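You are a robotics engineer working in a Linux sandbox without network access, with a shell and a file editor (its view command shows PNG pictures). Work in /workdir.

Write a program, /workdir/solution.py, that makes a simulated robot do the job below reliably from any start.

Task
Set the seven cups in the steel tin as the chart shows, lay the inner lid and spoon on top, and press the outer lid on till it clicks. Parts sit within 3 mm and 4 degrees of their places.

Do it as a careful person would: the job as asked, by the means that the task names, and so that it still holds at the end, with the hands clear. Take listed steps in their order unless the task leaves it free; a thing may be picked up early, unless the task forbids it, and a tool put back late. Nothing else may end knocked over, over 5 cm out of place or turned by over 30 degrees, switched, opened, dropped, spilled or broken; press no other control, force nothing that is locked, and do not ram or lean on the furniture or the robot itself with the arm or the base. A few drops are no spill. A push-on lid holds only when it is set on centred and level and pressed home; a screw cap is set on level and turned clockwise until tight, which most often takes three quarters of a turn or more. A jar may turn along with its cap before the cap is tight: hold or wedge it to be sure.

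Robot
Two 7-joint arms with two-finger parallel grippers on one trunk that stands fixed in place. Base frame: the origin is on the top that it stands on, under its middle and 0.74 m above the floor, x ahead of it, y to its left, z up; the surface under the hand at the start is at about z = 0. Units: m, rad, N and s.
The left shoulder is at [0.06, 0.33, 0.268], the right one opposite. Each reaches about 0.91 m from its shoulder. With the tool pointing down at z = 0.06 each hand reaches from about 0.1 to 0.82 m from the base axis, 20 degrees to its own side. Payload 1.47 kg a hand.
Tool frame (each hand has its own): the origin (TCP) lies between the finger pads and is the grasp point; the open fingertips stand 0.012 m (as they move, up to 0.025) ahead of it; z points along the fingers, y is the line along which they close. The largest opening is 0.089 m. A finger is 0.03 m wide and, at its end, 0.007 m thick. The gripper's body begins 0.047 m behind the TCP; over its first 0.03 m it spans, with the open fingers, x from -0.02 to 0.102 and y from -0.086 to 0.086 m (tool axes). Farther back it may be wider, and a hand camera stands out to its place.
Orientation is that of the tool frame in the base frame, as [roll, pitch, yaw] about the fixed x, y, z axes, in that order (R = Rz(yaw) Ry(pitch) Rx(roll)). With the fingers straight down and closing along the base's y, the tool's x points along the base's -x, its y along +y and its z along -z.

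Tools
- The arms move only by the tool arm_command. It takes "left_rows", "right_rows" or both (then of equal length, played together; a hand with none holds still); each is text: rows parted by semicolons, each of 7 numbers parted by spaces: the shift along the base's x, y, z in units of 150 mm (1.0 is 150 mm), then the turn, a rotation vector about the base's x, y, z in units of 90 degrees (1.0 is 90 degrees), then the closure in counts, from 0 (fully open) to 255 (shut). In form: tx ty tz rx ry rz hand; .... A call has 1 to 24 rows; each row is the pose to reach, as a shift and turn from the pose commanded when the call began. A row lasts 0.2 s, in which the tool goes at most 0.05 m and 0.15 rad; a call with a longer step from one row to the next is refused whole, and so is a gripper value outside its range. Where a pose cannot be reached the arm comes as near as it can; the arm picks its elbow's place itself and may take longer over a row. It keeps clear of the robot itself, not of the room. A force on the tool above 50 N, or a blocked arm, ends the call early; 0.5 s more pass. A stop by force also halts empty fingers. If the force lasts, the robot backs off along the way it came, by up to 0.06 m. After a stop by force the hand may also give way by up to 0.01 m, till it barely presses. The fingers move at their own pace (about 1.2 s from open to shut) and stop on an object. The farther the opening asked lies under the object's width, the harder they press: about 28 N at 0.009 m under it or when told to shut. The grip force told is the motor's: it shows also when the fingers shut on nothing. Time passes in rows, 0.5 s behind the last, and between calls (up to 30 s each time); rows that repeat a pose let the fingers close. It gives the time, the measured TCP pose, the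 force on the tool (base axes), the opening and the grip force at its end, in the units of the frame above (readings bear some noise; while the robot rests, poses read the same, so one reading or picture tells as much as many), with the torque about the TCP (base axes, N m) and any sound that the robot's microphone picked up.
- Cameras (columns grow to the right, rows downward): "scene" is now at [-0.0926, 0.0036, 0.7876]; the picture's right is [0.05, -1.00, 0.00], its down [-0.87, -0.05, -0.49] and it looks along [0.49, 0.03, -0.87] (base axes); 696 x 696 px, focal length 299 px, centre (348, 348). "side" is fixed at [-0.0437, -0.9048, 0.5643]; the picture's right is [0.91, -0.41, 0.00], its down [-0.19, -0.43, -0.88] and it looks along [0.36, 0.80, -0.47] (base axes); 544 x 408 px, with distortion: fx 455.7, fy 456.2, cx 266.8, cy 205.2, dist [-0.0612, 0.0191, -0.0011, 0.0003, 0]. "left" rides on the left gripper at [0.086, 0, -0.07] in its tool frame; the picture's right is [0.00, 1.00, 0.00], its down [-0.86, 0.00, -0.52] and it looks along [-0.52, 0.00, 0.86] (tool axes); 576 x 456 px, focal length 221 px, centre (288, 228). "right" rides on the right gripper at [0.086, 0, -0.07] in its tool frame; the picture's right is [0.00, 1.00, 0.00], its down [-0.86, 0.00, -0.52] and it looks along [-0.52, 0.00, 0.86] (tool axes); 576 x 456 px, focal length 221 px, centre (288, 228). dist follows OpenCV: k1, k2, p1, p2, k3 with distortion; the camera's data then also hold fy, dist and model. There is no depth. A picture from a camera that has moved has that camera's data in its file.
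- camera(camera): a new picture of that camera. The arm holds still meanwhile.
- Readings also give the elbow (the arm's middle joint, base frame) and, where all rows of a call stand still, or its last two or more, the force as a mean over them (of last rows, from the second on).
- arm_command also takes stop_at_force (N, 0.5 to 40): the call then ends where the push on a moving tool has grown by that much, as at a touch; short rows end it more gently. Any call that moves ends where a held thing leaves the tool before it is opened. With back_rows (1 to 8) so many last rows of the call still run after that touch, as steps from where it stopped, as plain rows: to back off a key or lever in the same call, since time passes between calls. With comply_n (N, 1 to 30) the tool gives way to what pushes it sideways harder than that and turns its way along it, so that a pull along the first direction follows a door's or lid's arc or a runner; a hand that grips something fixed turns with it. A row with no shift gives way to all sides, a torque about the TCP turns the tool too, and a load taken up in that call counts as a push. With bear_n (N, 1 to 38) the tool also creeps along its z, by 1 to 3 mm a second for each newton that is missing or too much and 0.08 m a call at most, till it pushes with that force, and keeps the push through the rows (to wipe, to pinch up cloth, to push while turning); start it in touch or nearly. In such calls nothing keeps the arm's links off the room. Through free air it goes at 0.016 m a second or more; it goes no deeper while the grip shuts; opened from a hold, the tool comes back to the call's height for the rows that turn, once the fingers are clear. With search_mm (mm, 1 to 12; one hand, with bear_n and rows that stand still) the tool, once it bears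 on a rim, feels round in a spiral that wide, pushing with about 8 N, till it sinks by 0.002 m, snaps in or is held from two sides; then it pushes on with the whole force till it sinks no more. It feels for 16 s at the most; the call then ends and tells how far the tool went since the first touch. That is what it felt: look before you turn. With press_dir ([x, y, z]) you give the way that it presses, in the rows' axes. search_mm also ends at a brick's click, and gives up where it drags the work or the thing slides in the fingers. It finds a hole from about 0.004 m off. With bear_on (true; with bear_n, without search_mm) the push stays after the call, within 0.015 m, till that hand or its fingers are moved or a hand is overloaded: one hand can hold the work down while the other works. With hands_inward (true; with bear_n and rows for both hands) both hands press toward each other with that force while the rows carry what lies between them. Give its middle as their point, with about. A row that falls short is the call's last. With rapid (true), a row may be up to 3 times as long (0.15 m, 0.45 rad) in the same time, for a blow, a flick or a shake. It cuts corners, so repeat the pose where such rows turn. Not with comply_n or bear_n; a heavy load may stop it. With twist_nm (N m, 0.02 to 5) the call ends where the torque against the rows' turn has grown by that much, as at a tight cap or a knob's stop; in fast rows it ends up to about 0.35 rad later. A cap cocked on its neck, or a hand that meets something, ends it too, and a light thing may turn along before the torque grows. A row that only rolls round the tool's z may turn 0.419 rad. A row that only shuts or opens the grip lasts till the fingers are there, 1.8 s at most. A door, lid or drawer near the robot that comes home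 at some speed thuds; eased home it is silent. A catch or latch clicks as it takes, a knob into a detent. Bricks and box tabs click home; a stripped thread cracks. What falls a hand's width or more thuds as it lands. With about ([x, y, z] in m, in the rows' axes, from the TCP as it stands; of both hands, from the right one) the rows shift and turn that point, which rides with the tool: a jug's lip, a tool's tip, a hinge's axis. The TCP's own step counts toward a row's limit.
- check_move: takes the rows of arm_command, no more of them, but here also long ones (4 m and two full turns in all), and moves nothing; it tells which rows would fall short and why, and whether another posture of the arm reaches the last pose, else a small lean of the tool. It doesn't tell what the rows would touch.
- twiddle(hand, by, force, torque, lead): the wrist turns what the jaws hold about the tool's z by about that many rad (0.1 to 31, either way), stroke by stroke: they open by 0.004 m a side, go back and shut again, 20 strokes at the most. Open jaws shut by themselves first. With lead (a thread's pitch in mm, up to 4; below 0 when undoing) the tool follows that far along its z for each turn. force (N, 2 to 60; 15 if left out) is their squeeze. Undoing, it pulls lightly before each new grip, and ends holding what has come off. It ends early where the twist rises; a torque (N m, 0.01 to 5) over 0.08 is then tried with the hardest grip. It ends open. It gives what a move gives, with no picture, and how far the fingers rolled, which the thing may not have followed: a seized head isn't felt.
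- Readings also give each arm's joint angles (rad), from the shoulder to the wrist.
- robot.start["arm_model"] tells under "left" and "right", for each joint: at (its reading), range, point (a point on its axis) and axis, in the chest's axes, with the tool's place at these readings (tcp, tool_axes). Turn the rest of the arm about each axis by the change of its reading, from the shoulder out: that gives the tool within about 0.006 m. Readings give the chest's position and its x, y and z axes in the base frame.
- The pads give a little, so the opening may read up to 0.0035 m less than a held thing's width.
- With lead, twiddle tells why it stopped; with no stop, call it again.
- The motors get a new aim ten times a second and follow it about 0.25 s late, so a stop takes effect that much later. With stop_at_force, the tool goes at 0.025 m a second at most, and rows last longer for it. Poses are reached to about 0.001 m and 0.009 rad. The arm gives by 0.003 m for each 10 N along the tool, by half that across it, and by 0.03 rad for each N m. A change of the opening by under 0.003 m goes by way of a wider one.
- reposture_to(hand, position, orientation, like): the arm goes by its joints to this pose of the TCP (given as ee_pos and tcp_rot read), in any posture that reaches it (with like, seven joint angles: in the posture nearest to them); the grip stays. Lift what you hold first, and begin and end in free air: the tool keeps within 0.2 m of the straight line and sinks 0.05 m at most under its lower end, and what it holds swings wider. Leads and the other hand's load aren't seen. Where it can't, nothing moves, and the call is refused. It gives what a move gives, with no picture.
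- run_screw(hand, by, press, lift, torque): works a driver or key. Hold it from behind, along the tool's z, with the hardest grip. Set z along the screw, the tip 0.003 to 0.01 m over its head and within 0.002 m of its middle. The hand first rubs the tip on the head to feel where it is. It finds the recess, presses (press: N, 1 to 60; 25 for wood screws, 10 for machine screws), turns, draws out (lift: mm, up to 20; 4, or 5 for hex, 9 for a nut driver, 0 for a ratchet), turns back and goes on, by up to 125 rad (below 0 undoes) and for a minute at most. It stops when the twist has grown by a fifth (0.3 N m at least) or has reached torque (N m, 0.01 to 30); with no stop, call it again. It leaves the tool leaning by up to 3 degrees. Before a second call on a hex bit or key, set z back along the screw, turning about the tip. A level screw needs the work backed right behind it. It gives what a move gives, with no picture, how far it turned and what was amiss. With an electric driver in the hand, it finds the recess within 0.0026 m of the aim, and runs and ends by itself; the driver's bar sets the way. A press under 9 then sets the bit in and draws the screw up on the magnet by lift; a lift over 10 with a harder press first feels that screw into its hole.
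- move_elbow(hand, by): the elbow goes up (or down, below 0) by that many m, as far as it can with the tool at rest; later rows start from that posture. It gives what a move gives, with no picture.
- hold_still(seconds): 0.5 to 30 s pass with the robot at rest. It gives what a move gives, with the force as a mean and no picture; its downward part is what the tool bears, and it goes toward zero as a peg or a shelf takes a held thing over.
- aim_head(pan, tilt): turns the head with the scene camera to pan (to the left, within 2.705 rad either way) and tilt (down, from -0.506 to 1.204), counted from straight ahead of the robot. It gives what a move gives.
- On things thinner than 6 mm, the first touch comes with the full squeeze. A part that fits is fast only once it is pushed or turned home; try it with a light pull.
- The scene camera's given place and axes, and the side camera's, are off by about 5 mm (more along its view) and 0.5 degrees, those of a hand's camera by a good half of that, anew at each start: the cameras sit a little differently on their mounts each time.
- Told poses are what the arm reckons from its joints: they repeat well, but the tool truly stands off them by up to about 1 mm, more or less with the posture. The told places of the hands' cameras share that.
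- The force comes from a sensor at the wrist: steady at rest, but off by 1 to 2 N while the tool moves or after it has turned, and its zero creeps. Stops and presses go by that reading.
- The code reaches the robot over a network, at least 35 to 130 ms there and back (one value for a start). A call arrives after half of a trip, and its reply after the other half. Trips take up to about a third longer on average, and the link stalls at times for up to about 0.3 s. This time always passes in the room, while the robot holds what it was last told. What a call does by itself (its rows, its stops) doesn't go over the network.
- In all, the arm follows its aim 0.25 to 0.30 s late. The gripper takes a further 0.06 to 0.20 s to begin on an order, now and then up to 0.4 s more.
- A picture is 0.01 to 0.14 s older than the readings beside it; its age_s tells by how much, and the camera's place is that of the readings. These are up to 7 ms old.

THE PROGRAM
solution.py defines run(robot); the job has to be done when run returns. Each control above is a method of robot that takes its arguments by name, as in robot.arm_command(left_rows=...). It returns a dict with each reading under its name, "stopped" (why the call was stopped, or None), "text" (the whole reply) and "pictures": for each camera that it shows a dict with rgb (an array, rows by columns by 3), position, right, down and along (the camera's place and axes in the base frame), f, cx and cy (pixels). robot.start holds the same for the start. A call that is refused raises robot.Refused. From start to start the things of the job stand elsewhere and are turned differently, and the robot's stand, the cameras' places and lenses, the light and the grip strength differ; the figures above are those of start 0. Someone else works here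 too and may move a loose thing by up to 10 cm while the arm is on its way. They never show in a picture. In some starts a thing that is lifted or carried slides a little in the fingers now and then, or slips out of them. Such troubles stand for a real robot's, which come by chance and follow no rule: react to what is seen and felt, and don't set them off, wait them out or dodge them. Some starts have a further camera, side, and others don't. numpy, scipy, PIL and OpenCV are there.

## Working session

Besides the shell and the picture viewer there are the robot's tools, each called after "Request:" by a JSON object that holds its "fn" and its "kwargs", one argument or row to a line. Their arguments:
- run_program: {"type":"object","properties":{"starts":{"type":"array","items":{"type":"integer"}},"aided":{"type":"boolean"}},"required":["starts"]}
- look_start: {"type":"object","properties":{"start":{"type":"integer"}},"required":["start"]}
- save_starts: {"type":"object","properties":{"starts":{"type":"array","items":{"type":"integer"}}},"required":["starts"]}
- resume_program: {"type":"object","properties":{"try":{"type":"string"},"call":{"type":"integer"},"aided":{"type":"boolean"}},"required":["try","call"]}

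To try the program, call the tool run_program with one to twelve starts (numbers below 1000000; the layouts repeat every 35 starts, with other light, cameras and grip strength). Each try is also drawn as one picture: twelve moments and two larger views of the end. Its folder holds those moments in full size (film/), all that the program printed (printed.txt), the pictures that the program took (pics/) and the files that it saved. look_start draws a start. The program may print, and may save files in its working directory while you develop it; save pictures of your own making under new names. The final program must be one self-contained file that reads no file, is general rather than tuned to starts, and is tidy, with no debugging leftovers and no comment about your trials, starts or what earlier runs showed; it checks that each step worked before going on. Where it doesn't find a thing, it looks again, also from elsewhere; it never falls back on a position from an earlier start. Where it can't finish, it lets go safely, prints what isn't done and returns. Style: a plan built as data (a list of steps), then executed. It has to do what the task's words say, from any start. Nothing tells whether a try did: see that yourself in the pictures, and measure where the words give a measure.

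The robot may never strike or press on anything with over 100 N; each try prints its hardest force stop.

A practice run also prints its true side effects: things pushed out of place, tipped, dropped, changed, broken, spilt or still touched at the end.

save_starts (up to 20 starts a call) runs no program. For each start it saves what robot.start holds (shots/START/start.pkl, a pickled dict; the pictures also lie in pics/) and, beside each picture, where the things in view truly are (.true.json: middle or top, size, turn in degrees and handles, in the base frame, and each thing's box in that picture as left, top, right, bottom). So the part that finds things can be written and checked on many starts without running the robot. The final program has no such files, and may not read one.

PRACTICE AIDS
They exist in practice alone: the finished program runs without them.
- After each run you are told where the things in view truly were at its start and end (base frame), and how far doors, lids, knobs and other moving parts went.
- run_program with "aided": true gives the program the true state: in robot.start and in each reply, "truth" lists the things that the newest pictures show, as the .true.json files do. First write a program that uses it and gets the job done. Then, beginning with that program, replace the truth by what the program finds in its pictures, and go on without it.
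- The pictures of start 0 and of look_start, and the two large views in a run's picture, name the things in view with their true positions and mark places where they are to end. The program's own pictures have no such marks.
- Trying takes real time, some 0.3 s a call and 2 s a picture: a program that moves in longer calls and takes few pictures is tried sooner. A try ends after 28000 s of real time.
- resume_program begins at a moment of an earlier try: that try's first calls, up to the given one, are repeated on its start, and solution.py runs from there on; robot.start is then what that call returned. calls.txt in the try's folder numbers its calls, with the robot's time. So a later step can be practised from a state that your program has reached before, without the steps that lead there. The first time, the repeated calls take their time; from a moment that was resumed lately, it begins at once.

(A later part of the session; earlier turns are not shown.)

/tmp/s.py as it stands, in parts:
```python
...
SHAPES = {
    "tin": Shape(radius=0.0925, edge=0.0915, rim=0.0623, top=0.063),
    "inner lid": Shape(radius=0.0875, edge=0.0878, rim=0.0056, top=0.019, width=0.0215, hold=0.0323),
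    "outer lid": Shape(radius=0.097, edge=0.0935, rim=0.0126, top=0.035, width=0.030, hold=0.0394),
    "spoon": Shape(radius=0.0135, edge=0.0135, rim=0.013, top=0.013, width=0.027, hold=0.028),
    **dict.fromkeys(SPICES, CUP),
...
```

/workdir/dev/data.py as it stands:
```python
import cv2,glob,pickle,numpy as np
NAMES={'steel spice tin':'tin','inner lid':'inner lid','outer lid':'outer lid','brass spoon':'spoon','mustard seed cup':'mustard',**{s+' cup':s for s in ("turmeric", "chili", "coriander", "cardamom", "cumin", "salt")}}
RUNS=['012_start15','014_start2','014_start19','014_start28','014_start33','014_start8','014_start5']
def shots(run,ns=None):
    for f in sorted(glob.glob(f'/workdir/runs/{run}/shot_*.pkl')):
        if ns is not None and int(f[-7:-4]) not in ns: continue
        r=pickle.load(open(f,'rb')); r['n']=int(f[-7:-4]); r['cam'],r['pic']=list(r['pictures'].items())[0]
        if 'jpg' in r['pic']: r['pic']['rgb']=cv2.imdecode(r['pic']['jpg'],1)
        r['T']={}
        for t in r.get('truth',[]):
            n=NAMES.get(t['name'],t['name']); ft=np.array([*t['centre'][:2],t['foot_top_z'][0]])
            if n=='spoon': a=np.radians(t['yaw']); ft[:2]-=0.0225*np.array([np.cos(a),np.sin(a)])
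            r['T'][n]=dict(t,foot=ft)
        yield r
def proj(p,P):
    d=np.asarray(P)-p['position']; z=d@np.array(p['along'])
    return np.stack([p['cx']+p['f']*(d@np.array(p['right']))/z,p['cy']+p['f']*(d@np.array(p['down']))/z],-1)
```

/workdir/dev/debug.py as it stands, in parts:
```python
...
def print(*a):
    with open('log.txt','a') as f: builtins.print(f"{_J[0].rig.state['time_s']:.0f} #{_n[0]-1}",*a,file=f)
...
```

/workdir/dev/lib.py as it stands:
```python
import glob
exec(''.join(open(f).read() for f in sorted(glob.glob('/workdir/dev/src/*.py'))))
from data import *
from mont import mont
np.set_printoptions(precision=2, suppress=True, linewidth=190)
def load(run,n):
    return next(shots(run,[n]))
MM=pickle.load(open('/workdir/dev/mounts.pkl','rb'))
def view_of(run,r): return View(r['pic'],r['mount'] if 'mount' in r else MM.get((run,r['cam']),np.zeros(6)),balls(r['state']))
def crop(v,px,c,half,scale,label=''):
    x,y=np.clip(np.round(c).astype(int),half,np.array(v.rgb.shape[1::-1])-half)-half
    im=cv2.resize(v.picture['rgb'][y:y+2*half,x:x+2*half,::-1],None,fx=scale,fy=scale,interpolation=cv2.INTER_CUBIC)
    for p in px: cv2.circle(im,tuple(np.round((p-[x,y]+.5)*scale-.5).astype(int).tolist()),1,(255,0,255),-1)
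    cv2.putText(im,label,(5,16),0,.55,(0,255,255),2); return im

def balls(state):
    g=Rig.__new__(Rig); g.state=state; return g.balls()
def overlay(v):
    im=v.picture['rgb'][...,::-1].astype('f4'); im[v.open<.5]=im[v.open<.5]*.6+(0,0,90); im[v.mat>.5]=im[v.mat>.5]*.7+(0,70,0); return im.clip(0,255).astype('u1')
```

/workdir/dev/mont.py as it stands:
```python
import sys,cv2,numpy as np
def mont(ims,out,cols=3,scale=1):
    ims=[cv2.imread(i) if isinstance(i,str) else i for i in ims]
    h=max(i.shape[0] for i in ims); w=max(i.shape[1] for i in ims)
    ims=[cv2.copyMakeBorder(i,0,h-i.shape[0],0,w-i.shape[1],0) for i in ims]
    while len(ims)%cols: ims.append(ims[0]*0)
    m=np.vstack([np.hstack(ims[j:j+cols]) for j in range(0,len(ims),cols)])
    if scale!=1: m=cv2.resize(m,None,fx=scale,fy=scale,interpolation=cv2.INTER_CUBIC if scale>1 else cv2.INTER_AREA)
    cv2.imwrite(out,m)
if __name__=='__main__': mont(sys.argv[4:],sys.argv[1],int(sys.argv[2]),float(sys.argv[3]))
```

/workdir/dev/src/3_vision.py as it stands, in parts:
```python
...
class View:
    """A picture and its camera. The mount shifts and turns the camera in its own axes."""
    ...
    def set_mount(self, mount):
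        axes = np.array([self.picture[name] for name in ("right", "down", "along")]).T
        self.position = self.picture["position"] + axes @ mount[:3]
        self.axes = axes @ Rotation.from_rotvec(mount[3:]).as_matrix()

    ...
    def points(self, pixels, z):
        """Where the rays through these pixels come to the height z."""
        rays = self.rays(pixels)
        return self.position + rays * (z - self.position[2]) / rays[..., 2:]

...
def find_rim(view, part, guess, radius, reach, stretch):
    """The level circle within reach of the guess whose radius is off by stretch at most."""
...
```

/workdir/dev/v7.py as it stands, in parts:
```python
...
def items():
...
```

Request:
{"fn": "run_program", "kwargs": {
  "starts": [170,171,172,173,174,175,176,177,178,179,180,183],
  "aided": true
}}

```text
start 170: the program ran to its end; ended at 790 s after 583 calls; force stops 0; side effects: none; picture: runs/028_start170/film.png
truly, at the start (base frame, m): steel spice tin middle [0.305, -0.031, 0.032], turned -88.0 degrees; turmeric cup middle [0.147, -0.454, 0.018], turned 96.0 degrees; chili cup middle [0.257, -0.279, 0.018], turned -145.0 degrees; coriander cup middle [0.113, -0.081, 0.018], turned -49.0 degrees; mustard seed cup middle [0.431, -0.219, 0.018], turned 80.0 degrees; cardamom cup middle [0.084, -0.2, 0.018], turned -80.0 degrees; cumin cup middle [0.342, -0.397, 0.018], turned -33.0 degrees; salt cup middle [0.463, -0.383, 0.018], turned 84.0 degrees; inner lid middle [0.233, 0.421, 0.01], turned -74.0 degrees; brass spoon middle [0.413, 0.331, 0.007], turned 90.0 degrees; outer lid middle [0.307, 0.179, 0.018], turned -89.0 degrees; leaflet middle [0.609, 0.055, 0.133], turned -90.0 degrees; spice chart middle [0.612,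 -0.34, 0.133], turned -90.0 degrees; steelware carton middle [0.63, 0.445, 0.08], turned -88.0 degrees
truly, at the end (base frame, m): steel spice tin middle [0.305, -0.021, 0.032], turned -88.0 degrees; turmeric cup middle [0.305, -0.021, 0.022], turned 28.0 degrees; chili cup middle [0.366, -0.021, 0.022], turned -116.0 degrees; coriander cup middle [0.335, -0.074, 0.022], turned 57.0 degrees; mustard seed cup middle [0.275, -0.073, 0.022], turned 124.0 degrees; cardamom cup middle [0.245, -0.022, 0.022], turned -171.0 degrees; cumin cup middle [0.277, 0.031, 0.022], turned 102.0 degrees; salt cup middle [0.337, 0.031, 0.022], turned 171.0 degrees; inner lid middle [0.307, -0.021, 0.05], turned -81.0 degrees; brass spoon middle [0.259, -0.022, 0.05], turned -90.0 degrees; outer lid middle [0.305, -0.021, 0.071], turned -113.0 degrees

start 171: the program ran to its end; ended at 812 s after 624 calls; force stops 0; side effects: none; picture: runs/028_start171/film.png
truly, at the start (base frame, m): steel spice tin middle [0.241, -0.085, 0.032], turned -91.0 degrees; turmeric cup middle [0.372, -0.389, 0.018], turned 71.0 degrees; chili cup middle [0.373, -0.567, 0.018], turned -151.0 degrees; coriander cup middle [0.066, -0.182, 0.018], turned -159.0 degrees; mustard seed cup middle [0.233, -0.253, 0.018], turned 0.0 degrees; cardamom cup middle [0.268, -0.371, 0.018], turned -97.0 degrees; cumin cup middle [0.33, -0.239, 0.018], turned -118.0 degrees; salt cup middle [0.177, -0.464, 0.018], turned -12.0 degrees; inner lid middle [0.257, 0.37, 0.01], turned 95.0 degrees; brass spoon middle [0.41, 0.295, 0.007], turned -174.0 degrees; outer lid middle [0.259, 0.135, 0.018], turned -88.0 degrees; leaflet middle [0.536, 0.043, 0.133], turned -96.0 degrees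; orange panel middle [0.23, -1.029, 0.064], turned -90.0 degrees; green panel middle [0.34, -1.029, 0.064], turned -90.0 degrees
truly, at the end (base frame, m): steel spice tin middle [0.241, -0.085, 0.032], turned -91.0 degrees; turmeric cup middle [0.241, -0.085, 0.022], turned 131.0 degrees; chili cup middle [0.301, -0.084, 0.022], turned -116.0 degrees; coriander cup middle [0.271, -0.136, 0.022], turned -129.0 degrees; mustard seed cup middle [0.212, -0.136, 0.022], turned 88.0 degrees; cardamom cup middle [0.181, -0.085, 0.022], turned -76.0 degrees; cumin cup middle [0.211, -0.031, 0.022], turned 9.0 degrees; salt cup middle [0.271, -0.034, 0.022], turned 129.0 degrees; inner lid middle [0.242, -0.085, 0.05], turned 102.0 degrees; brass spoon middle [0.192, -0.084, 0.05], turned -90.0 degrees; outer lid middle [0.241, -0.085, 0.071], turned -102.0 degrees

start 172: the program ran to its end; ended at 732 s after 574 calls; force stops 0; side effects: none; picture: runs/028_start172/film.png
truly, at the start (base frame, m): steel spice tin middle [0.3, 0.055, 0.032], turned -90.0 degrees; turmeric cup middle [0.443, -0.39, 0.018], turned 118.0 degrees; chili cup middle [0.37, -0.246, 0.018], turned 3.0 degrees; coriander cup middle [0.245, -0.361, 0.018], turned -68.0 degrees; mustard seed cup middle [0.139, 0.115, 0.018], turned 95.0 degrees; cardamom cup middle [0.348, -0.148, 0.018], turned 23.0 degrees; cumin cup middle [0.165, -0.205, 0.018], turned -129.0 degrees; salt cup middle [0.115, -0.006, 0.018], turned -108.0 degrees; inner lid middle [0.344, 0.536, 0.01], turned 23.0 degrees; brass spoon middle [0.444, 0.039, 0.007], turned -108.0 degrees; outer lid middle [0.307, 0.269, 0.018], turned -87.0 degrees; leaflet middle [0.602, 0.144, 0.133],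 turned -90.0 degrees; spice chart middle [0.609, -0.225, 0.133], turned -90.0 degrees; steelware carton middle [0.63, 0.545, 0.08], turned -88.0 degrees
truly, at the end (base frame, m): steel spice tin middle [0.3, 0.055, 0.032], turned -90.0 degrees; turmeric cup middle [0.299, 0.055, 0.022], turned -153.0 degrees; chili cup middle [0.36, 0.055, 0.022], turned -43.0 degrees; coriander cup middle [0.33, 0.005, 0.022], turned 41.0 degrees; mustard seed cup middle [0.271, 0.006, 0.022], turned -2.0 degrees; cardamom cup middle [0.24, 0.056, 0.022], turned -9.0 degrees; cumin cup middle [0.27, 0.108, 0.022], turned -105.0 degrees; salt cup middle [0.329, 0.107, 0.022], turned -40.0 degrees; inner lid middle [0.301, 0.055, 0.05], turned -62.0 degrees; brass spoon middle [0.252, 0.055, 0.05], turned -90.0 degrees; outer lid middle [0.3, 0.055, 0.071], turned -117.0 degrees

start 173: the program ran to its end; ended at 695 s after 493 calls; force stops 0; side effects: none; picture: runs/028_start173/film.png
truly, at the start (base frame, m): steel spice tin middle [0.25, 0.005, 0.032], turned -90.0 degrees; turmeric cup middle [0.289, -0.36, 0.018], turned -77.0 degrees; chili cup middle [0.386, -0.481, 0.018], turned -144.0 degrees; coriander cup middle [0.099, 0.058, 0.018], turned -120.0 degrees; mustard seed cup middle [0.06, -0.148, 0.018], turned 63.0 degrees; cardamom cup middle [0.199, -0.327, 0.018], turned -106.0 degrees; cumin cup middle [0.363, -0.175, 0.018], turned 144.0 degrees; salt cup middle [0.249, -0.204, 0.018], turned -106.0 degrees; inner lid middle [0.269, 0.497, 0.01], turned 60.0 degrees; brass spoon middle [0.395, -0.08, 0.007], turned -20.0 degrees; outer lid middle [0.252, 0.239, 0.018], turned -80.0 degrees; leaflet middle [0.55, 0.096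, 0.133], turned -91.0 degrees; spice chart middle [0.557, -0.277, 0.133], turned -93.0 degrees; steelware carton middle [0.58, 0.495, 0.08], turned -88.0 degrees
truly, at the end (base frame, m): steel spice tin middle [0.253, 0.008, 0.032], turned -90.0 degrees; turmeric cup middle [0.253, 0.008, 0.022], turned -9.0 degrees; chili cup middle [0.314, 0.008, 0.022], turned -103.0 degrees; coriander cup middle [0.283, -0.044, 0.022], turned 16.0 degrees; mustard seed cup middle [0.223, -0.043, 0.022], turned -21.0 degrees; cardamom cup middle [0.194, 0.008, 0.022], turned -106.0 degrees; cumin cup middle [0.223, 0.061, 0.022], turned -125.0 degrees; salt cup middle [0.282, 0.058, 0.022], turned -145.0 degrees; inner lid middle [0.252, 0.007, 0.05], turned -37.0 degrees; brass spoon middle [0.204, 0.008, 0.05], turned -90.0 degrees; outer lid middle [0.253, 0.008, 0.071], turned -117.0 degrees; orange panel middle [0.23, -0.929, 0.064], turned -90.0 degrees

start 174: the program ran to its end; ended at 713 s after 555 calls; force stops 0; side effects: none; picture: runs/028_start174/film.png
truly, at the start (base frame, m): steel spice tin middle [0.276, -0.133, 0.032], turned 174.0 degrees; turmeric cup middle [0.291, -0.47, 0.018], turned -149.0 degrees; chili cup middle [0.412, -0.452, 0.018], turned -53.0 degrees; coriander cup middle [0.283, -0.318, 0.018], turned 54.0 degrees; mustard seed cup middle [0.192, -0.614, 0.018], turned -16.0 degrees; cardamom cup middle [0.085, -0.48, 0.018], turned -11.0 degrees; cumin cup middle [0.444, -0.215, 0.018], turned 67.0 degrees; salt cup middle [0.188, -0.398, 0.018], turned 13.0 degrees; inner lid middle [0.337, 0.338, 0.01], turned 129.0 degrees; brass spoon middle [0.419, -0.096, 0.007], turned 90.0 degrees; outer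 lid middle [0.241, 0.095, 0.018], turned -94.0 degrees; leaflet middle [0.611, -0.026, 0.133], turned -90.0 degrees
truly, at the end (base frame, m): steel spice tin middle [0.277, -0.133, 0.032], turned 174.0 degrees; turmeric cup middle [0.277, -0.132, 0.022], turned -68.0 degrees; chili cup middle [0.337, -0.133, 0.022], turned -28.0 degrees; coriander cup middle [0.309, -0.239, 0.028], turned 18.0 degrees; mustard seed cup middle [0.246, -0.184, 0.022], turned 106.0 degrees; cardamom cup middle [0.217, -0.132, 0.022], turned 62.0 degrees; cumin cup middle [0.248, -0.08, 0.022], turned -137.0 degrees; salt cup middle [0.307, -0.082, 0.022], turned 71.0 degrees; inner lid middle [0.337, 0.338, 0.01], turned 129.0 degrees; brass spoon middle [0.419, -0.096, 0.007], turned 90.0 degrees; outer lid middle [0.241, 0.095, 0.018], turned -94.0 degrees

start 175: the program ran to its end; ended at 603 s after 443 calls; force stops 0; side effects: none; picture: runs/028_start175/film.png
truly, at the start (base frame, m): steel spice tin middle [0.206, -0.064, 0.032], turned -94.0 degrees; turmeric cup middle [0.383, -0.373, 0.018], turned 72.0 degrees; chili cup middle [0.27, -0.463, 0.018], turned 83.0 degrees; coriander cup middle [0.387, -0.115, 0.018], turned -74.0 degrees; mustard seed cup middle [0.395, -0.282, 0.018], turned -111.0 degrees; cardamom cup middle [0.252, -0.282, 0.018], turned -81.0 degrees; cumin cup middle [0.391, -0.485, 0.018], turned 17.0 degrees; salt cup middle [0.126, -0.221, 0.018], turned -51.0 degrees; inner lid middle [0.405, 0.454, 0.01], turned -62.0 degrees; brass spoon middle [0.403, 0.152, 0.007], turned -80.0 degrees; outer lid middle [0.233, 0.213, 0.018], turned -88.0 degrees; leaflet middle [0.609, 0.055, 0.133], turned -90.0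 degrees; spice chart middle [0.596, -0.324, 0.133], turned -85.0 degrees
truly, at the end (base frame, m): steel spice tin middle [0.206, -0.064, 0.032], turned -94.0 degrees; turmeric cup middle [0.206, -0.064, 0.022], turned 80.0 degrees; chili cup middle [0.266, -0.063, 0.022], turned 115.0 degrees; coriander cup middle [0.236, -0.116, 0.022], turned 21.0 degrees; mustard seed cup middle [0.176, -0.116, 0.022], turned -59.0 degrees; cardamom cup middle [0.147, -0.064, 0.022], turned -51.0 degrees; cumin cup middle [0.176, -0.012, 0.022], turned 161.0 degrees; salt cup middle [0.235, -0.013, 0.022], turned -117.0 degrees; inner lid middle [0.207, -0.064, 0.05], turned -152.0 degrees; brass spoon middle [0.158, -0.063, 0.05], turned -90.0 degrees; outer lid middle [0.206, -0.064, 0.071], turned -114.0 degrees

start 176: the program ran to its end; ended at 700 s after 535 calls; force stops 0; side effects: none; picture: runs/028_start176/film.png
truly, at the start (base frame, m): steel spice tin middle [0.384, -0.067, 0.032], turned 91.0 degrees; turmeric cup middle [0.266, -0.258, 0.018], turned -106.0 degrees; chili cup middle [0.173, -0.196, 0.018], turned 78.0 degrees; coriander cup middle [0.232, -0.435, 0.018], turned 72.0 degrees; mustard seed cup middle [0.374, -0.248, 0.018], turned -12.0 degrees; cardamom cup middle [0.145, -0.056, 0.018], turned 111.0 degrees; cumin cup middle [0.335, -0.425, 0.018], turned -163.0 degrees; salt cup middle [0.081, -0.193, 0.018], turned 153.0 degrees; inner lid middle [0.346, 0.439, 0.01], turned -173.0 degrees; brass spoon middle [0.444, 0.135, 0.007], turned 164.0 degrees; outer lid middle [0.249, 0.181, 0.018], turned -116.0 degrees; leaflet middle [0.612, 0.063, 0.133], turned -88.0 degrees; spice chart middle [0.603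, -0.351, 0.133], turned -87.0 degrees
truly, at the end (base frame, m): steel spice tin middle [0.385, -0.068, 0.032], turned 91.0 degrees; turmeric cup middle [0.384, -0.068, 0.022], turned -130.0 degrees; chili cup middle [0.446, -0.068, 0.022], turned 70.0 degrees; coriander cup middle [0.414, -0.12, 0.022], turned -144.0 degrees; mustard seed cup middle [0.355, -0.119, 0.022], turned 17.0 degrees; cardamom cup middle [0.326, -0.067, 0.022], turned 21.0 degrees; cumin cup middle [0.356, -0.016, 0.022], turned -21.0 degrees; salt cup middle [0.415, -0.017, 0.022], turned 78.0 degrees; inner lid middle [0.386, -0.068, 0.05], turned 111.0 degrees; brass spoon middle [0.336, -0.069, 0.05], turned -90.0 degrees; outer lid middle [0.385, -0.068, 0.071], turned -132.0 degrees

start 177: the program ran to its end; ended at 163 s after 93 calls; force stops 0; side effects: none; picture: runs/028_start177/film.png
truly, at the start (base frame, m): steel spice tin middle [0.277, -0.16, 0.032], turned -98.0 degrees; turmeric cup middle [0.351, -0.446, 0.018], turned -159.0 degrees; chili cup middle [0.252, -0.335, 0.018], turned -157.0 degrees; coriander cup middle [0.051, -0.437, 0.018], turned -122.0 degrees; mustard seed cup middle [0.226, -0.6, 0.018], turned -107.0 degrees; cardamom cup middle [0.426, -0.335, 0.018], turned -38.0 degrees; cumin cup middle [0.426, -0.201, 0.018], turned 178.0 degrees; salt cup middle [0.426, -0.568, 0.018], turned 164.0 degrees; inner lid middle [0.34, 0.335, 0.01], turned -87.0 degrees; brass spoon middle [0.464, -0.101, 0.007], turned -125.0 degrees; outer lid middle [0.33, 0.083, 0.018], turned -97.0 degrees; leaflet middle [0.614, -0.061, 0.133], turned -90.0 degrees
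truly, at the end (base frame, m): steel spice tin middle [0.277, -0.16, 0.032], turned -98.0 degrees; turmeric cup middle [0.351, -0.446, 0.018], turned -159.0 degrees; chili cup middle [0.252, -0.335, 0.018], turned -157.0 degrees; coriander cup middle [0.051, -0.437, 0.018], turned -122.0 degrees; mustard seed cup middle [0.226, -0.6, 0.018], turned -107.0 degrees; cardamom cup middle [0.426, -0.335, 0.018], turned -38.0 degrees; cumin cup middle [0.426, -0.201, 0.018], turned 178.0 degrees; salt cup middle [0.426, -0.568, 0.018], turned 164.0 degrees; inner lid middle [0.34, 0.335, 0.01], turned -87.0 degrees; brass spoon middle [0.464, -0.101, 0.007], turned -125.0 degrees; outer lid middle [0.33, 0.083, 0.018], turned -97.0 degrees; leaflet middle [0.614, -0.061, 0.133], turned -90.0 degrees; spice chart middle [0.606, -0.444, 0.133], turned -90.0 degrees

start 178: the program ran to its end; ended at 679 s after 543 calls; force stops 0; side effects: none; picture: runs/028_start178/film.png
truly, at the start (base frame, m): steel spice tin middle [0.294, 0.126, 0.032], turned -4.0 degrees; turmeric cup middle [0.363, -0.214, 0.018], turned 67.0 degrees; chili cup middle [0.236, -0.372, 0.018], turned -95.0 degrees; coriander cup middle [0.153, -0.229, 0.018], turned 52.0 degrees; mustard seed cup middle [0.298, -0.085, 0.018], turned -114.0 degrees; cardamom cup middle [0.169, -0.08, 0.018], turned -134.0 degrees; cumin cup middle [0.425, -0.037, 0.018], turned -101.0 degrees; salt cup middle [0.396, -0.342, 0.018], turned 83.0 degrees; inner lid middle [0.272, 0.601, 0.01], turned -22.0 degrees; brass spoon middle [0.441, 0.214, 0.007], turned -60.0 degrees; outer lid middle [0.275, 0.342, 0.018], turned -89.0 degrees; leaflet middle [0.604, 0.22, 0.133],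 turned -87.0 degrees; spice chart middle [0.609, -0.175, 0.133], turned -90.0 degrees; steelware carton middle [0.63, 0.595, 0.08], turned -88.0 degrees
truly, at the end (base frame, m): steel spice tin middle [0.295, 0.126, 0.032], turned -4.0 degrees; turmeric cup middle [0.295, 0.125, 0.022], turned 103.0 degrees; chili cup middle [0.354, 0.126, 0.022], turned -81.0 degrees; coriander cup middle [0.324, 0.074, 0.022], turned 131.0 degrees; mustard seed cup middle [0.264, 0.074, 0.022], turned -99.0 degrees; cardamom cup middle [0.234, 0.126, 0.022], turned 158.0 degrees; cumin cup middle [0.265, 0.177, 0.022], turned -19.0 degrees; salt cup middle [0.324, 0.178, 0.022], turned 141.0 degrees; inner lid middle [0.295, 0.126, 0.05], turned -117.0 degrees; brass spoon middle [0.247, 0.126, 0.05], turned -90.0 degrees; outer lid middle [0.295, 0.126, 0.071], turned -149.0 degrees

start 179: the program ran to its end; ended at 642 s after 464 calls; force stops 0; side effects: none; picture: runs/028_start179/film.png
truly, at the start (base frame, m): steel spice tin middle [0.279, 0.05, 0.032], turned -82.0 degrees; turmeric cup middle [0.123, -0.138, 0.018], turned -90.0 degrees; chili cup middle [0.362, -0.403, 0.018], turned 174.0 degrees; coriander cup middle [0.402, -0.141, 0.018], turned -52.0 degrees; mustard seed cup middle [0.192, -0.261, 0.018], turned -86.0 degrees; cardamom cup middle [0.227, -0.117, 0.018], turned -100.0 degrees; cumin cup middle [0.449, 0.099, 0.018], turned -66.0 degrees; salt cup middle [0.269, -0.309, 0.018], turned 175.0 degrees; inner lid middle [0.359, 0.555, 0.01], turned 55.0 degrees; brass spoon middle [0.394, 0.279, 0.007], turned -38.0 degrees; outer lid middle [0.233, 0.298, 0.018], turned -91.0 degrees; leaflet middle [0.611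, 0.144, 0.133], turned -89.0 degrees; spice chart middle [0.609, -0.225, 0.133], turned -90.0 degrees; steelware carton middle [0.63, 0.545, 0.08], turned -88.0 degrees
truly, at the end (base frame, m): steel spice tin middle [0.281, 0.05, 0.032], turned -82.0 degrees; turmeric cup middle [0.281, 0.05, 0.022], turned -90.0 degrees; chili cup middle [0.341, 0.049, 0.022], turned -171.0 degrees; coriander cup middle [0.311, -0.002, 0.022], turned -60.0 degrees; mustard seed cup middle [0.253, -0.002, 0.022], turned -114.0 degrees; cardamom cup middle [0.221, 0.049, 0.022], turned -31.0 degrees; cumin cup middle [0.251, 0.102, 0.022], turned 9.0 degrees; salt cup middle [0.31, 0.1, 0.022], turned 93.0 degrees; inner lid middle [0.283, 0.049, 0.05], turned -35.0 degrees; brass spoon middle [0.233, 0.049, 0.05], turned -90.0 degrees; outer lid middle [0.281, 0.05, 0.071], turned -129.0 degrees

start 180: the program ran to its end; ended at 245 s after 202 calls; force stops 0; side effects: none; picture: runs/028_start180/film.png
truly, at the start (base frame, m): steel spice tin middle [0.204, -0.028, 0.032], turned -172.0 degrees; turmeric cup middle [0.341, -0.435, 0.018], turned -144.0 degrees; chili cup middle [0.41, -0.335, 0.018], turned 36.0 degrees; coriander cup middle [0.313, -0.244, 0.018], turned 11.0 degrees; mustard seed cup middle [0.218, -0.311, 0.018], turned 62.0 degrees; cardamom cup middle [0.372, -0.062, 0.018], turned -91.0 degrees; cumin cup middle [0.411, -0.231, 0.018], turned -152.0 degrees; salt cup middle [0.138, -0.183, 0.018], turned -103.0 degrees; inner lid middle [0.237, 0.491, 0.01], turned -8.0 degrees; brass spoon middle [0.395, 0.05, 0.007], turned 37.0 degrees; outer lid middle [0.306, 0.234, 0.018], turned -64.0 degrees; leaflet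 middle [0.617, 0.162, 0.133], turned -90.0 degrees; spice chart middle [0.616, -0.237, 0.133], turned -90.0 degrees
truly, at the end (base frame, m): steel spice tin middle [0.204, -0.028, 0.032], turned -172.0 degrees; turmeric cup middle [0.341, -0.435, 0.018], turned -144.0 degrees; chili cup middle [0.41, -0.335, 0.018], turned 36.0 degrees; coriander cup middle [0.313, -0.244, 0.018], turned 11.0 degrees; mustard seed cup middle [0.218, -0.311, 0.018], turned 62.0 degrees; cardamom cup middle [0.372, -0.062, 0.018], turned -91.0 degrees; cumin cup middle [0.411, -0.231, 0.018], turned -152.0 degrees; salt cup middle [0.138, -0.183, 0.018], turned -103.0 degrees; inner lid middle [0.237, 0.491, 0.01], turned -8.0 degrees; brass spoon middle [0.395, 0.05, 0.007], turned 37.0 degrees; outer lid middle [0.306, 0.234, 0.018], turned -64.0 degrees

start 183: the program ran to its end; ended at 688 s after 506 calls; force stops 0; side effects: none; picture: runs/028_start183/film.png
truly, at the start (base frame, m): steel spice tin middle [0.278, -0.133, 0.032], turned -87.0 degrees; turmeric cup middle [0.303, -0.517, 0.018], turned 80.0 degrees; chili cup middle [0.18, -0.422, 0.018], turned -162.0 degrees; coriander cup middle [0.491, -0.31, 0.018], turned -162.0 degrees; mustard seed cup middle [0.427, -0.489, 0.018], turned -97.0 degrees; cardamom cup middle [0.077, -0.213, 0.018], turned -58.0 degrees; cumin cup middle [0.358, -0.401, 0.018], turned -145.0 degrees; salt cup middle [0.27, -0.305, 0.018], turned -45.0 degrees; inner lid middle [0.364, 0.318, 0.01], turned 89.0 degrees; brass spoon middle [0.413, -0.107, 0.007], turned -75.0 degrees; outer lid middle [0.27, 0.1, 0.018], turned 5.0 degrees; leaflet middle [0.581, -0.018, 0.133], turned -86.0 degrees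; spice chart middle [0.586, -0.513, 0.133], turned -87.0 degrees; steelware carton middle [0.63, 0.345, 0.08], turned -88.0 degrees
truly, at the end (base frame, m): steel spice tin middle [0.279, -0.135, 0.032], turned -88.0 degrees; turmeric cup middle [0.279, -0.135, 0.022], turned 162.0 degrees; chili cup middle [0.339, -0.134, 0.022], turned -170.0 degrees; coriander cup middle [0.308, -0.186, 0.022], turned -141.0 degrees; mustard seed cup middle [0.25, -0.185, 0.022], turned -2.0 degrees; cardamom cup middle [0.219, -0.135, 0.022], turned -110.0 degrees; cumin cup middle [0.25, -0.083, 0.022], turned -10.0 degrees; salt cup middle [0.308, -0.085, 0.022], turned -129.0 degrees; inner lid middle [0.279, -0.135, 0.05], turned 21.0 degrees; brass spoon middle [0.231, -0.135, 0.05], turned -90.0 degrees; outer lid middle [0.279, -0.135, 0.071], turned -18.0 degrees
```

```bash
cd /workdir/dev; python3 brief.py 028 | grep -v "^   {\|real" | grep -v "survey.*set()" | sed 's/; the commanded pose.*//' | cut -c1-200
```

```text
== 028_start170
364 #47 salt: stopped in row 8 (right hand): the held thing left the tool
488 #65   held cardamom share 1.15 change [-0.2 -0.4  2.6] SLID err (array([0.4, 0.1, 0.9]), 0)
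523 #71   held coriander share 0.97 change [ 0.9 -0.2  4.9] SLID err (array([-0.1, -0.2,  0.6]), 0)
723 #96 outer lid: the outer lid did not click
737 #97 MOVED tin [305. -31.   0.] [305. -21.   0.] 0
737 #97 MOVED turmeric [305. -31.   4.] [305. -21.   4.] 0
737 #97 MOVED chili [365. -31.   4.] [366. -21.   4.] 0
737 #97 MOVED coriander [335. -83.   4.] [335. -73.   4.] 0
737 #97 MOVED mustard [276. -83.   4.] [275. -73.   4.] 0
737 #97 MOVED cardamom [245. -32.   4.] [245. -22.   4.] 0
737 #97 MOVED cumin [276.  21.   4.] [277.  32.   4.] 0
737 #97 MOVED salt [336.  21.   4.] [337.  31.   4.] 0
737 #97 MOVED inner lid [306. -31.  40.] [307. -21.  40.] 0
737 #97 MOVED spoon [255.6  -8.5  43. ] [259.    1.5  43. ] 0
   >R t6.5 R t0.0 turm0.0 L t0.0 chil0.6 R t0.2 cumi0.3 R t-0.2 must0.7 R >R t6.7 R t8.6 salt1.6 >R t7.2 R t6.0 card0.8 R t4.1 cori0.7 >R t6.4 R t-0.0 inne1.0 L t-0.0 spoo0.4 L t6.3 t5.7 L t1.9
== 028_start171
688 #100       no left [  41.4 -124.6   10.7   -8.     0. ]
688 #100 spoon: no clear way for the left hand
   R t0.2 turm1.0 R t-0.3 chil0.6 R t-0.6 cumi1.4 >R t6.6 R t-0.8 must1.2 >R t6.8 R t8.5 salt0.4 >R t6.8 R t8.6 card0.6 >R t7.1 R t8.4 cori0.9 >R t7.1 R t0.1 inne1.0 >L t8.5 L t6.5 R t0.4 spoo0.7 R t1
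== 028_start172
97 #14 mount [-2.5  1.3  4.4  6.  -3.6 -0.7] 0.35 [0.93, 1.04, 1.05, 0.94]
97 #14 mount [-2.4  1.4  4.3  6.6 -3.7 -0.8] 0.35 [0.96, 1.05, 1.05, 0.93]
230 #33 cumin: stopped in row 3 (right hand): the held thing left the tool
294 #45   held mustard share 1.44 change [-2.2 -0.8  1.9] SLID err (array([ 0.3, -0.5, -1.6]), 0)
348 #50 salt: stopped in row 5 (left hand): the held thing left the tool
529 #75 coriander: stopped in row 13 (right hand): the held thing left the tool
606 #87 inner lid: the inner lid has slipped out
640 #94   held inner lid share 0.82 change [-0.2 -0.1 -3.5] SLID err (array([-0.1,  0.5,  0.1]), 0)
   R t-0.0 turm1.4 R t0.4 chil0.6 >R t7.4 R R t-1.0 cumi1.4 R t-1.5 must1.4 >L >R t6.4 R t8.9 salt1.2 R t9.4 card0.9 >R t6.5 R R t8.5 cori1.8 L L t-0.3 inne1.0 L t-0.4 spoo0.9 L t1.4
== 028_start173
216 #33 MOVED chili [ 386. -481.    0.] [ 351. -536.    0.] 0
216 #33 chili: the chili does not show where it should
388 #58   held salt share 0.99 change [-3.  -0.5  2.2] SLID err (array([ 0.9,  2.2, -2.2]), 0)
684 #98 MOVED tin [250.   5.   0.] [253.   8.   0.] 0
684 #98 MOVED chili [311.   5.   4.] [314.   8.   4.] 0
684 #98 MOVED cardamom [191.   5.   4.] [194.   8.   4.] 0
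684 #98 MOVED salt [279.  55.   4.] [282.  58.   4.] 0
684 #98 MOVED spoon [201.   27.5  43. ] [204.   30.5  43. ] 0
   R t0.1 turm1.0 R R t-0.2 chil0.5 R t-0.5 cumi0.6 L t-0.5 must1.3 L t6.4 salt1.7 >R t6.8 R t8.3 card0.5 R t7.9 cori0.6 L t0.3 inne1.0 L t-0.1 spoo0.0 R t2.2
== 028_start174
132 #20 turmeric: stopped in row 5 (right hand): the held thing left the tool
297 #49   measure salt share 0.73 err [ 2.8 -0.3  0. ]
334 #53 salt: stopped in row 5 (right hand): the held thing left the tool
478 #73 coriander: stopped in row 4 (left hand): the held thing left the tool
482 #75 MOVED coriander [ 309. -239.  -11.] [ 309. -239.  -11.] 89
485 #76 MOVED coriander [ 309. -239.  -11.] [ 309. -239.  -11.] 89
490 #77 MOVED coriander [ 309. -239.  -11.] [ 309. -239.  -11.] 89
515 #78 MOVED coriander [ 309. -239.  -11.] [ 309. -239.  -11.] 89
520 #79 MOVED coriander [ 309. -239.  -11.] [ 309. -239.  -11.] 89
526 #80 MOVED coriander [ 309. -239.  -11.] [ 309. -239.  -11.] 89
528 #81 MOVED coriander [ 309. -239.  -11.] [ 309. -239.  -11.] 89
532 #82 MOVED coriander [ 309. -239.  -11.] [ 309. -239.  -11.] 89
534 #83 MOVED coriander [ 309. -239.  -11.] [ 309. -239.  -11.] 89
538 #84 MOVED coriander [ 309. -239.  -11.] [ 309. -239.  -11.] 89
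540 #85 MOVED coriander [ 309. -239.  -11.] [ 309. -239.  -11.] 89
546 #86 MOVED coriander [ 309. -239.  -11.] [ 309. -239.  -11.] 89
549 #87 MOVED coriander [ 309. -239.  -11.] [ 309. -239.  -11.] 89
557 #88 MOVED coriander [ 309. -239.  -11.] [ 309. -239.  -11.] 89
559 #89 MOVED coriander [ 309. -239.  -11.] [ 309. -239.  -11.] 89
563 #90 MOVED coriander [ 309. -239.  -11.] [ 309. -239.  -11.] 89
565 #91 MOVED coriander [ 309. -239.  -11.] [ 309. -239.  -11.] 89
569 #92 MOVED coriander [ 309. -239.  -11.] [ 309. -239.  -11.] 89
571 #93 MOVED coriander [ 309. -239.  -11.] [ 309. -239.  -11.] 89
578 #94 MOVED coriander [ 309. -239.  -11.] [ 309. -239.  -11.] 89
580 #95 MOVED coriander [ 309. -239.  -11.] [ 309. -239.  -11.] 89
588 #96 MOVED coriander [ 309. -239.  -11.] [ 309. -239.  -11.] 89
590 #97 MOVED coriander [ 309. -239.  -11.] [ 309. -239.  -11.] 89
595 #98 MOVED coriander [ 309. -239.  -11.] [ 309. -239.  -11.] 89
597 #99 MOVED coriander [ 309. -239.  -11.] [ 309. -239.  -11.] 89
602 #100 MOVED coriander [ 309. -239.  -11.] [ 309. -239.  -11.] 89
604 #101 MOVED coriander [ 309. -239.  -11.] [ 309. -239.  -11.] 89
613 #102 MOVED coriander [ 309. -239.  -11.] [ 309. -239.  -11.] 89
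615 #103 MOVED coriander [ 309. -239.  -11.] [ 309. -239.  -11.] 89
629 #104 MOVED coriander [ 309. -239.  -11.] [ 309. -239.  -11.] 89
631 #105 MOVED coriander [ 309. -239.  -11.] [ 309. -239.  -11.] 89
642 #106 MOVED coriander [ 309. -239.  -11.] [ 309. -239.  -11.] 89
644 #107 MOVED coriander [ 309. -239.  -11.] [ 309. -239.  -11.] 89
654 #108 MOVED coriander [ 309. -239.  -11.] [ 309. -239.  -11.] 89
656 #109 MOVED coriander [ 309. -239.  -11.] [ 309. -239.  -11.] 89
660 #110 MOVED coriander [ 309. -239.  -11.] [ 309. -239.  -11.] 89
662 #111 MOVED coriander [ 309. -239.  -11.] [ 309. -239.  -11.] 89
666 #112 MOVED coriander [ 309. -239.  -11.] [ 309. -239.  -11.] 89
668 #113 MOVED coriander [ 309. -239.  -11.] [ 309. -239.  -11.] 89
674 #114 MOVED coriander [ 309. -239.  -11.] [ 309. -239.  -11.] 89
676 #115 MOVED coriander [ 309. -239.  -11.] [ 309. -239.  -11.] 89
686 #116 MOVED coriander [ 309. -239.  -11.] [ 309. -239.  -11.] 89
688 #117 MOVED coriander [ 309. -239.  -11.] [ 309. -239.  -11.] 89
692 #118 MOVED coriander [ 309. -239.  -11.] [ 309. -239.  -11.] 89
694 #119 MOVED coriander [ 309. -239.  -11.] [ 309. -239.  -11.] 89
698 #120 MOVED coriander [ 309. -239.  -11.] [ 309. -239.  -11.] 89
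700 #121 MOVED coriander [ 309. -239.  -11.] [ 309. -239.  -11.] 89
706 #122 MOVED coriander [ 309. -239.  -11.] [ 309. -239.  -11.] 89
708 #123 MOVED coriander [ 309. -239.  -11.] [ 309. -239.  -11.] 89
713 #123 Not done: coriander, inner lid, spoon, outer lid
   R R t-0.1 turm1.4 R t-0.5 chil0.8 R t-0.0 cumi1.2 R t0.2 must0.7 >R t6.9 R R t8.5 salt0.4 >R t7.1 R t8.3 card0.6 L
== 028_start175
578 #82   held outer lid share 0.77 change [-0.9  0.7  4.2] SLID err (array([ 0.4, -1. ,  0.4]), 0)
   R t0.0 turm0.0 R t0.1 chil0.6 R t-0.0 cumi0.6 R t-0.3 must0.4 >R t7.5 R t8.7 salt1.1 L t8.0 card0.6 R t9.9 cori0.6 L t0.5 inne1.0 L t0.0 spoo1.1 R t1.4
== 028_start176
547 #74 spoon: the spoon needs another grip where it stands
588 #83 result spoon OFF [0. 0.] true [ 0.8 -1. ]
620 #90 result spoon OFF [ 0.8 -1.5] true [ 1.8 -2. ]
   L t0.1 turm0.0 L t0.0 chil0.8 R t-0.4 cumi0.4 R t0.1 must1.1 >R t7.1 R t8.3 salt0.8 R t8.1 card0.6 >R t7.4 R t7.6 cori0.7 L t-0.0 inne1.0 L L t-0.1 spoo1.3 L t-0.1 spoo2.7 L t-0.2 spoo1.5 L t1.7
== 028_start177
66 #10 mount [-0.7  0.8  2.2 10.3  1.6  1. ] 0.34 [1.06, 1.05, 1.02, 1.01]
110 #14 mount [-0.4  1.6 -1.1  6.6  0.  -2.2] 0.48 [1.02, 1.02, 1.0, 0.96]
110 #14 mount [-0.3  1.7 -1.1  7.  -0.3 -2.6] 0.48 [1.02, 1.02, 1.03, 1.01]
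136 #18 mount [-0.2  1.7 -1.   6.5 -1.1 -1.3] 0.55 [1.02, 1.0, 1.03, 1.01]
136 #18 mount [-0.2  1.8 -1.   6.9 -1.1 -1.3] 0.54 [1.02, 1.01, 1.03, 1.01]
163 #22 mount [-0.2  1.8 -1.1  7.2 -1.5 -0.8] 0.48 [1.01, 1.01, 1.03, 0.99]
163 #22 mount [-0.2  1.9 -1.1  7.7 -1.6 -0.8] 0.48 [1.01, 1.01, 1.04, 1.02]
163 #22 survey 0.0 spoon: 4, cardamom: 3, inner lid: 14, outer lid: 8, tin: 0, cumin: 2, salt: 9, chili: 2, coriander: 3, turmeric: 4 mustard
163 #22 Nothing is packed: the right camera could not be checked against the tin
   
== 028_start178
133 #18 turmeric: stopped in row 8 (right hand): the held thing left the tool
416 #64 coriander: stopped in row 5 (right hand): the held thing left the tool
524 #79 inner lid: the inner lid has slipped out
558 #86   held inner lid share 0.89 change [-0.2  0.5 -4. ] SLID err (array([-0.3,  0.5, -0.2]), 0)
   R R t0.2 turm0.0 >R t7.6 R t-0.1 chil0.6 R t-0.0 cumi0.6 R t0.1 must1.2 R t7.4 salt1.2 R t8.9 card1.7 >R >R t7.6 R t8.4 cori0.9 L L t0.2 inne1.0 L t0.5 spoo1.2 >L t7.2 L t1.6
== 028_start179
325 #41   held mustard share 1.22 change [-1.9 -0.2  0.9] SLID err (array([-1.2, -0.1, -0.7]), 1)
   L t-0.0 turm1.0 R t1.1 chil0.5 R t-0.1 cumi1.5 >R t6.7 R t-1.4 must0.8 L t6.7 salt0.7 L t9.1 card0.5 L t8.1 cori0.5 L t-0.0 inne2.0 L t0.0 spoo1.0 >L t7.0 L t1.9
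== 028_start180
106 #14 mount [-69.9 -58.5 148.8   0.6  -0.4  -0.1] 0.41 [1.08, 1.11, 1.09, 1.01]
148 #20 turmeric: the turmeric does not show where it should
157 #23 turmeric: the turmeric does not show where it should
164 #26 turmeric: the turmeric does not show where it should
172 #29 turmeric: the turmeric does not show where it should
179 #32 turmeric: the turmeric does not show where it should
187 #35 turmeric: the turmeric does not show where it should
196 #38 turmeric: the turmeric does not show where it should
203 #41 turmeric: the turmeric does not show where it should
212 #44 turmeric: the turmeric does not show where it should
219 #47 turmeric: the turmeric does not show where it should
227 #50 turmeric: the turmeric does not show where it should
235 #53 turmeric: the turmeric does not show where it should
245 #53 Not done: turmeric, chili, cumin, mustard, salt, cardamom, coriander, inner lid, spoon, outer lid
   R R R R R R R R R R R R
== 028_start183
277 #38 MOVED mustard [ 427. -489.    0.] [ 422. -540.    0.] 0
277 #38 mustard: the mustard does not show where it should
367 #51   held salt share 1.04 change [-2.2  0.1  2.2] SLID err (array([ 0.1,  1.4, -1.9]), 0)
   R t-0.1 turm1.0 >R t7.4 R t0.1 chil0.5 R t0.2 cumi0.9 R R t-0.5 must0.5 L t6.5 salt2.6 >R t6.6 R t8.7 card1.1 R t8.5 cori0.5 L t-0.3 inne1.4 >L t7.3 L t-0.2 spoo1.4 L t1.7
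```

```bash
cd /workdir/dev; cat > cal_collect.py <<'E'
from lib import *
import re
out=[]
for f in sorted(glob.glob('/workdir/runs/0[12]*/log.txt')):
    run=f.split('/')[-2]
    if run[:3] not in('017','020','026','027','028'): continue
    ns=sorted({int(m[1]) for m in re.finditer(r'#(\d+) mount',open(f).read())})
    for n in ns:
        rs=[r for r in shots(run,range(n-3,n+1)) if r['where'] in('calibrate','<listcomp>')]
        rs=[r for r in rs if r['cam']==rs[-1]['cam']]
        tin=SHAPES['tin']; mid=next(r['T']['tin']['foot'] for r in rs if 'tin' in r['T'])
        vs=[View(r['pic'],np.zeros(6),balls(r['state'])) for r in rs]
        rims=[find_rim(v,'tin',mid+[0,0,tin.rim],tin.edge,.016,.005) for v in vs]
        out.append((run,n,rs[0]['cam'],[{k:x for k,x in r['pic'].items() if k not in('rgb','jpg')} for r in rs],rims,mid,[r['state'][r['cam']+'_joint angles'] for r in rs]))
pickle.dump(out,open('/tmp/cal.pkl','wb')); print(len(out))
E
./py cal_collect.py; cat > cal_eval.py <<'E'
from lib import *
D=pickle.load(open('/tmp/cal.pkl','rb'))
class V(View):
    def __init__(s,p): s.picture=p; s.centre=np.array([p['cx'],p['cy']])-.5; s.set_mount(np.zeros(6))
def ev(fit):
    M=[]
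    for run,n,cam,ps,rims,mid,q in D:
        vs=[V(p) for p in ps]; m,c,mis=fit(vs,rims); M.append([*m*1000,*(c-mid[:2])*1000,mis])
        if mis>.33 or abs(m).max()>.012:
            print(run,n,cam,len(vs),np.array(M[-1]))
            for v,r,qq in zip(vs,rims,q):
                v.set_mount(m); P=v.points(r.pixels,r.middle[2])[:,:2]
                x=least_squares(lambda x:np.linalg.norm(P-x[:2],axis=1)-x[2],np.r_[c,.09]); print('     ',(x.x-np.r_[c,.0915])*1000,(x.fun.std()*1000).round(2),np.array(qq))
    M=np.array(M); print('mean',M.mean(0),'\nsd',M.std(0),'\nmax',abs(M).max(0),np.percentile(M[:,-1],[10,50,90]))
if __name__=='__main__': ev(fit_mount)
E
./py cal_eval.py
```

```text
99
028_start172 14 right 4 [-2.47  1.37  4.33  6.18 -3.65 -0.75  0.28  0.48  0.35]
      [-0.03  0.37  0.39] 0.18 [-0.11  0.11  1.14  2.23 -0.12  0.87  2.19]
      [0.06 0.01 0.06] 0.16 [-0.33  0.23  1.38  2.22 -0.28  0.9   0.91]
      [ 0.19 -0.13 -0.14] 0.16 [-0.41  0.55  1.54  2.19 -0.65  1.03 -0.22]
      [-0.49 -0.09 -0.34] 0.23 [-0.39  0.85  1.63  2.15 -0.92  1.24 -1.44]
028_start177 10 left 4 [-0.77  0.49  2.15  8.99  1.79  1.12  0.35  0.06  0.33]
      [-0.14 -0.13 -0.17] 0.21 [ 0.75  0.34  0.47  1.89 -0.18  0.96 -1.97]
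      [ 0.05 -0.06  0.24] 0.25 [ 0.91  0.32  0.29  1.87 -0.11  0.96 -0.63]
      [-0.26  0.22  0.06] 0.15 [ 1.06  0.31  0.13  1.88 -0.05  0.96  0.74]
      [ 0.33 -0.03 -0.11] 0.14 [ 1.2   0.3  -0.03  1.88  0.01  0.95  2.09]
028_start177 14 right 4 [-0.38  1.64 -1.11  6.87  0.06 -2.22  0.38 -1.55  0.49]
      [ 0.65 -0.12  0.29] 0.19 [-0.37 -1.03  0.96  2.74  0.82  1.28  1.41]
      [-0.25 -0.16 -0.03] 0.18 [-0.12 -0.79  0.77  2.77  0.6   1.09  0.21]
      [-0.16 -0.31 -0.08] 0.12 [ 0.16 -0.67  0.51  2.8   0.38  0.98 -1.  ]
      [-0.31  0.78 -0.32] 0.21 [ 0.45 -0.61  0.22  2.81  0.15  0.94 -2.23]
028_start177 18 right 4 [-0.22  1.77 -1.04  6.89 -1.06 -1.27  0.25 -1.53  0.55]
      [ 0.78 -0.04  0.44] 0.18 [-0.37 -1.02  0.97  2.74  0.82  1.28  1.42]
      [-0.19 -0.22 -0.1 ] 0.21 [-0.13 -0.81  0.78  2.77  0.61  1.09  0.2 ]
      [-0.23 -0.36 -0.2 ] 0.14 [ 0.16 -0.66  0.51  2.79  0.37  0.98 -1.  ]
      [-0.29  0.74 -0.12] 0.2 [ 0.45 -0.61  0.22  2.81  0.16  0.94 -2.23]
028_start177 22 right 4 [-0.2   1.78 -1.14  7.31 -1.34 -0.67  0.43 -1.55  0.48]
      [ 0.69 -0.04  0.49] 0.2 [-0.37 -1.03  0.97  2.74  0.83  1.28  1.4 ]
      [-0.22 -0.23 -0.1 ] 0.19 [-0.13 -0.8   0.78  2.77  0.6   1.1   0.21]
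      [-0.15 -0.23 -0.18] 0.15 [ 0.17 -0.67  0.5   2.8   0.37  0.98 -0.99]
      [-0.22  0.58 -0.17] 0.21 [ 0.44 -0.61  0.23  2.81  0.16  0.94 -2.23]
mean [-0.03  0.82 -0.25  5.   -0.29 -0.18  0.11 -0.15  0.26] 
sd [1.64 1.69 3.5  2.56 2.23 1.22 0.64 0.65 0.05] 
max [ 4.2   5.87  9.1  10.19  7.74  3.63  2.02  1.55  0.55] [0.21 0.24 0.29]
```

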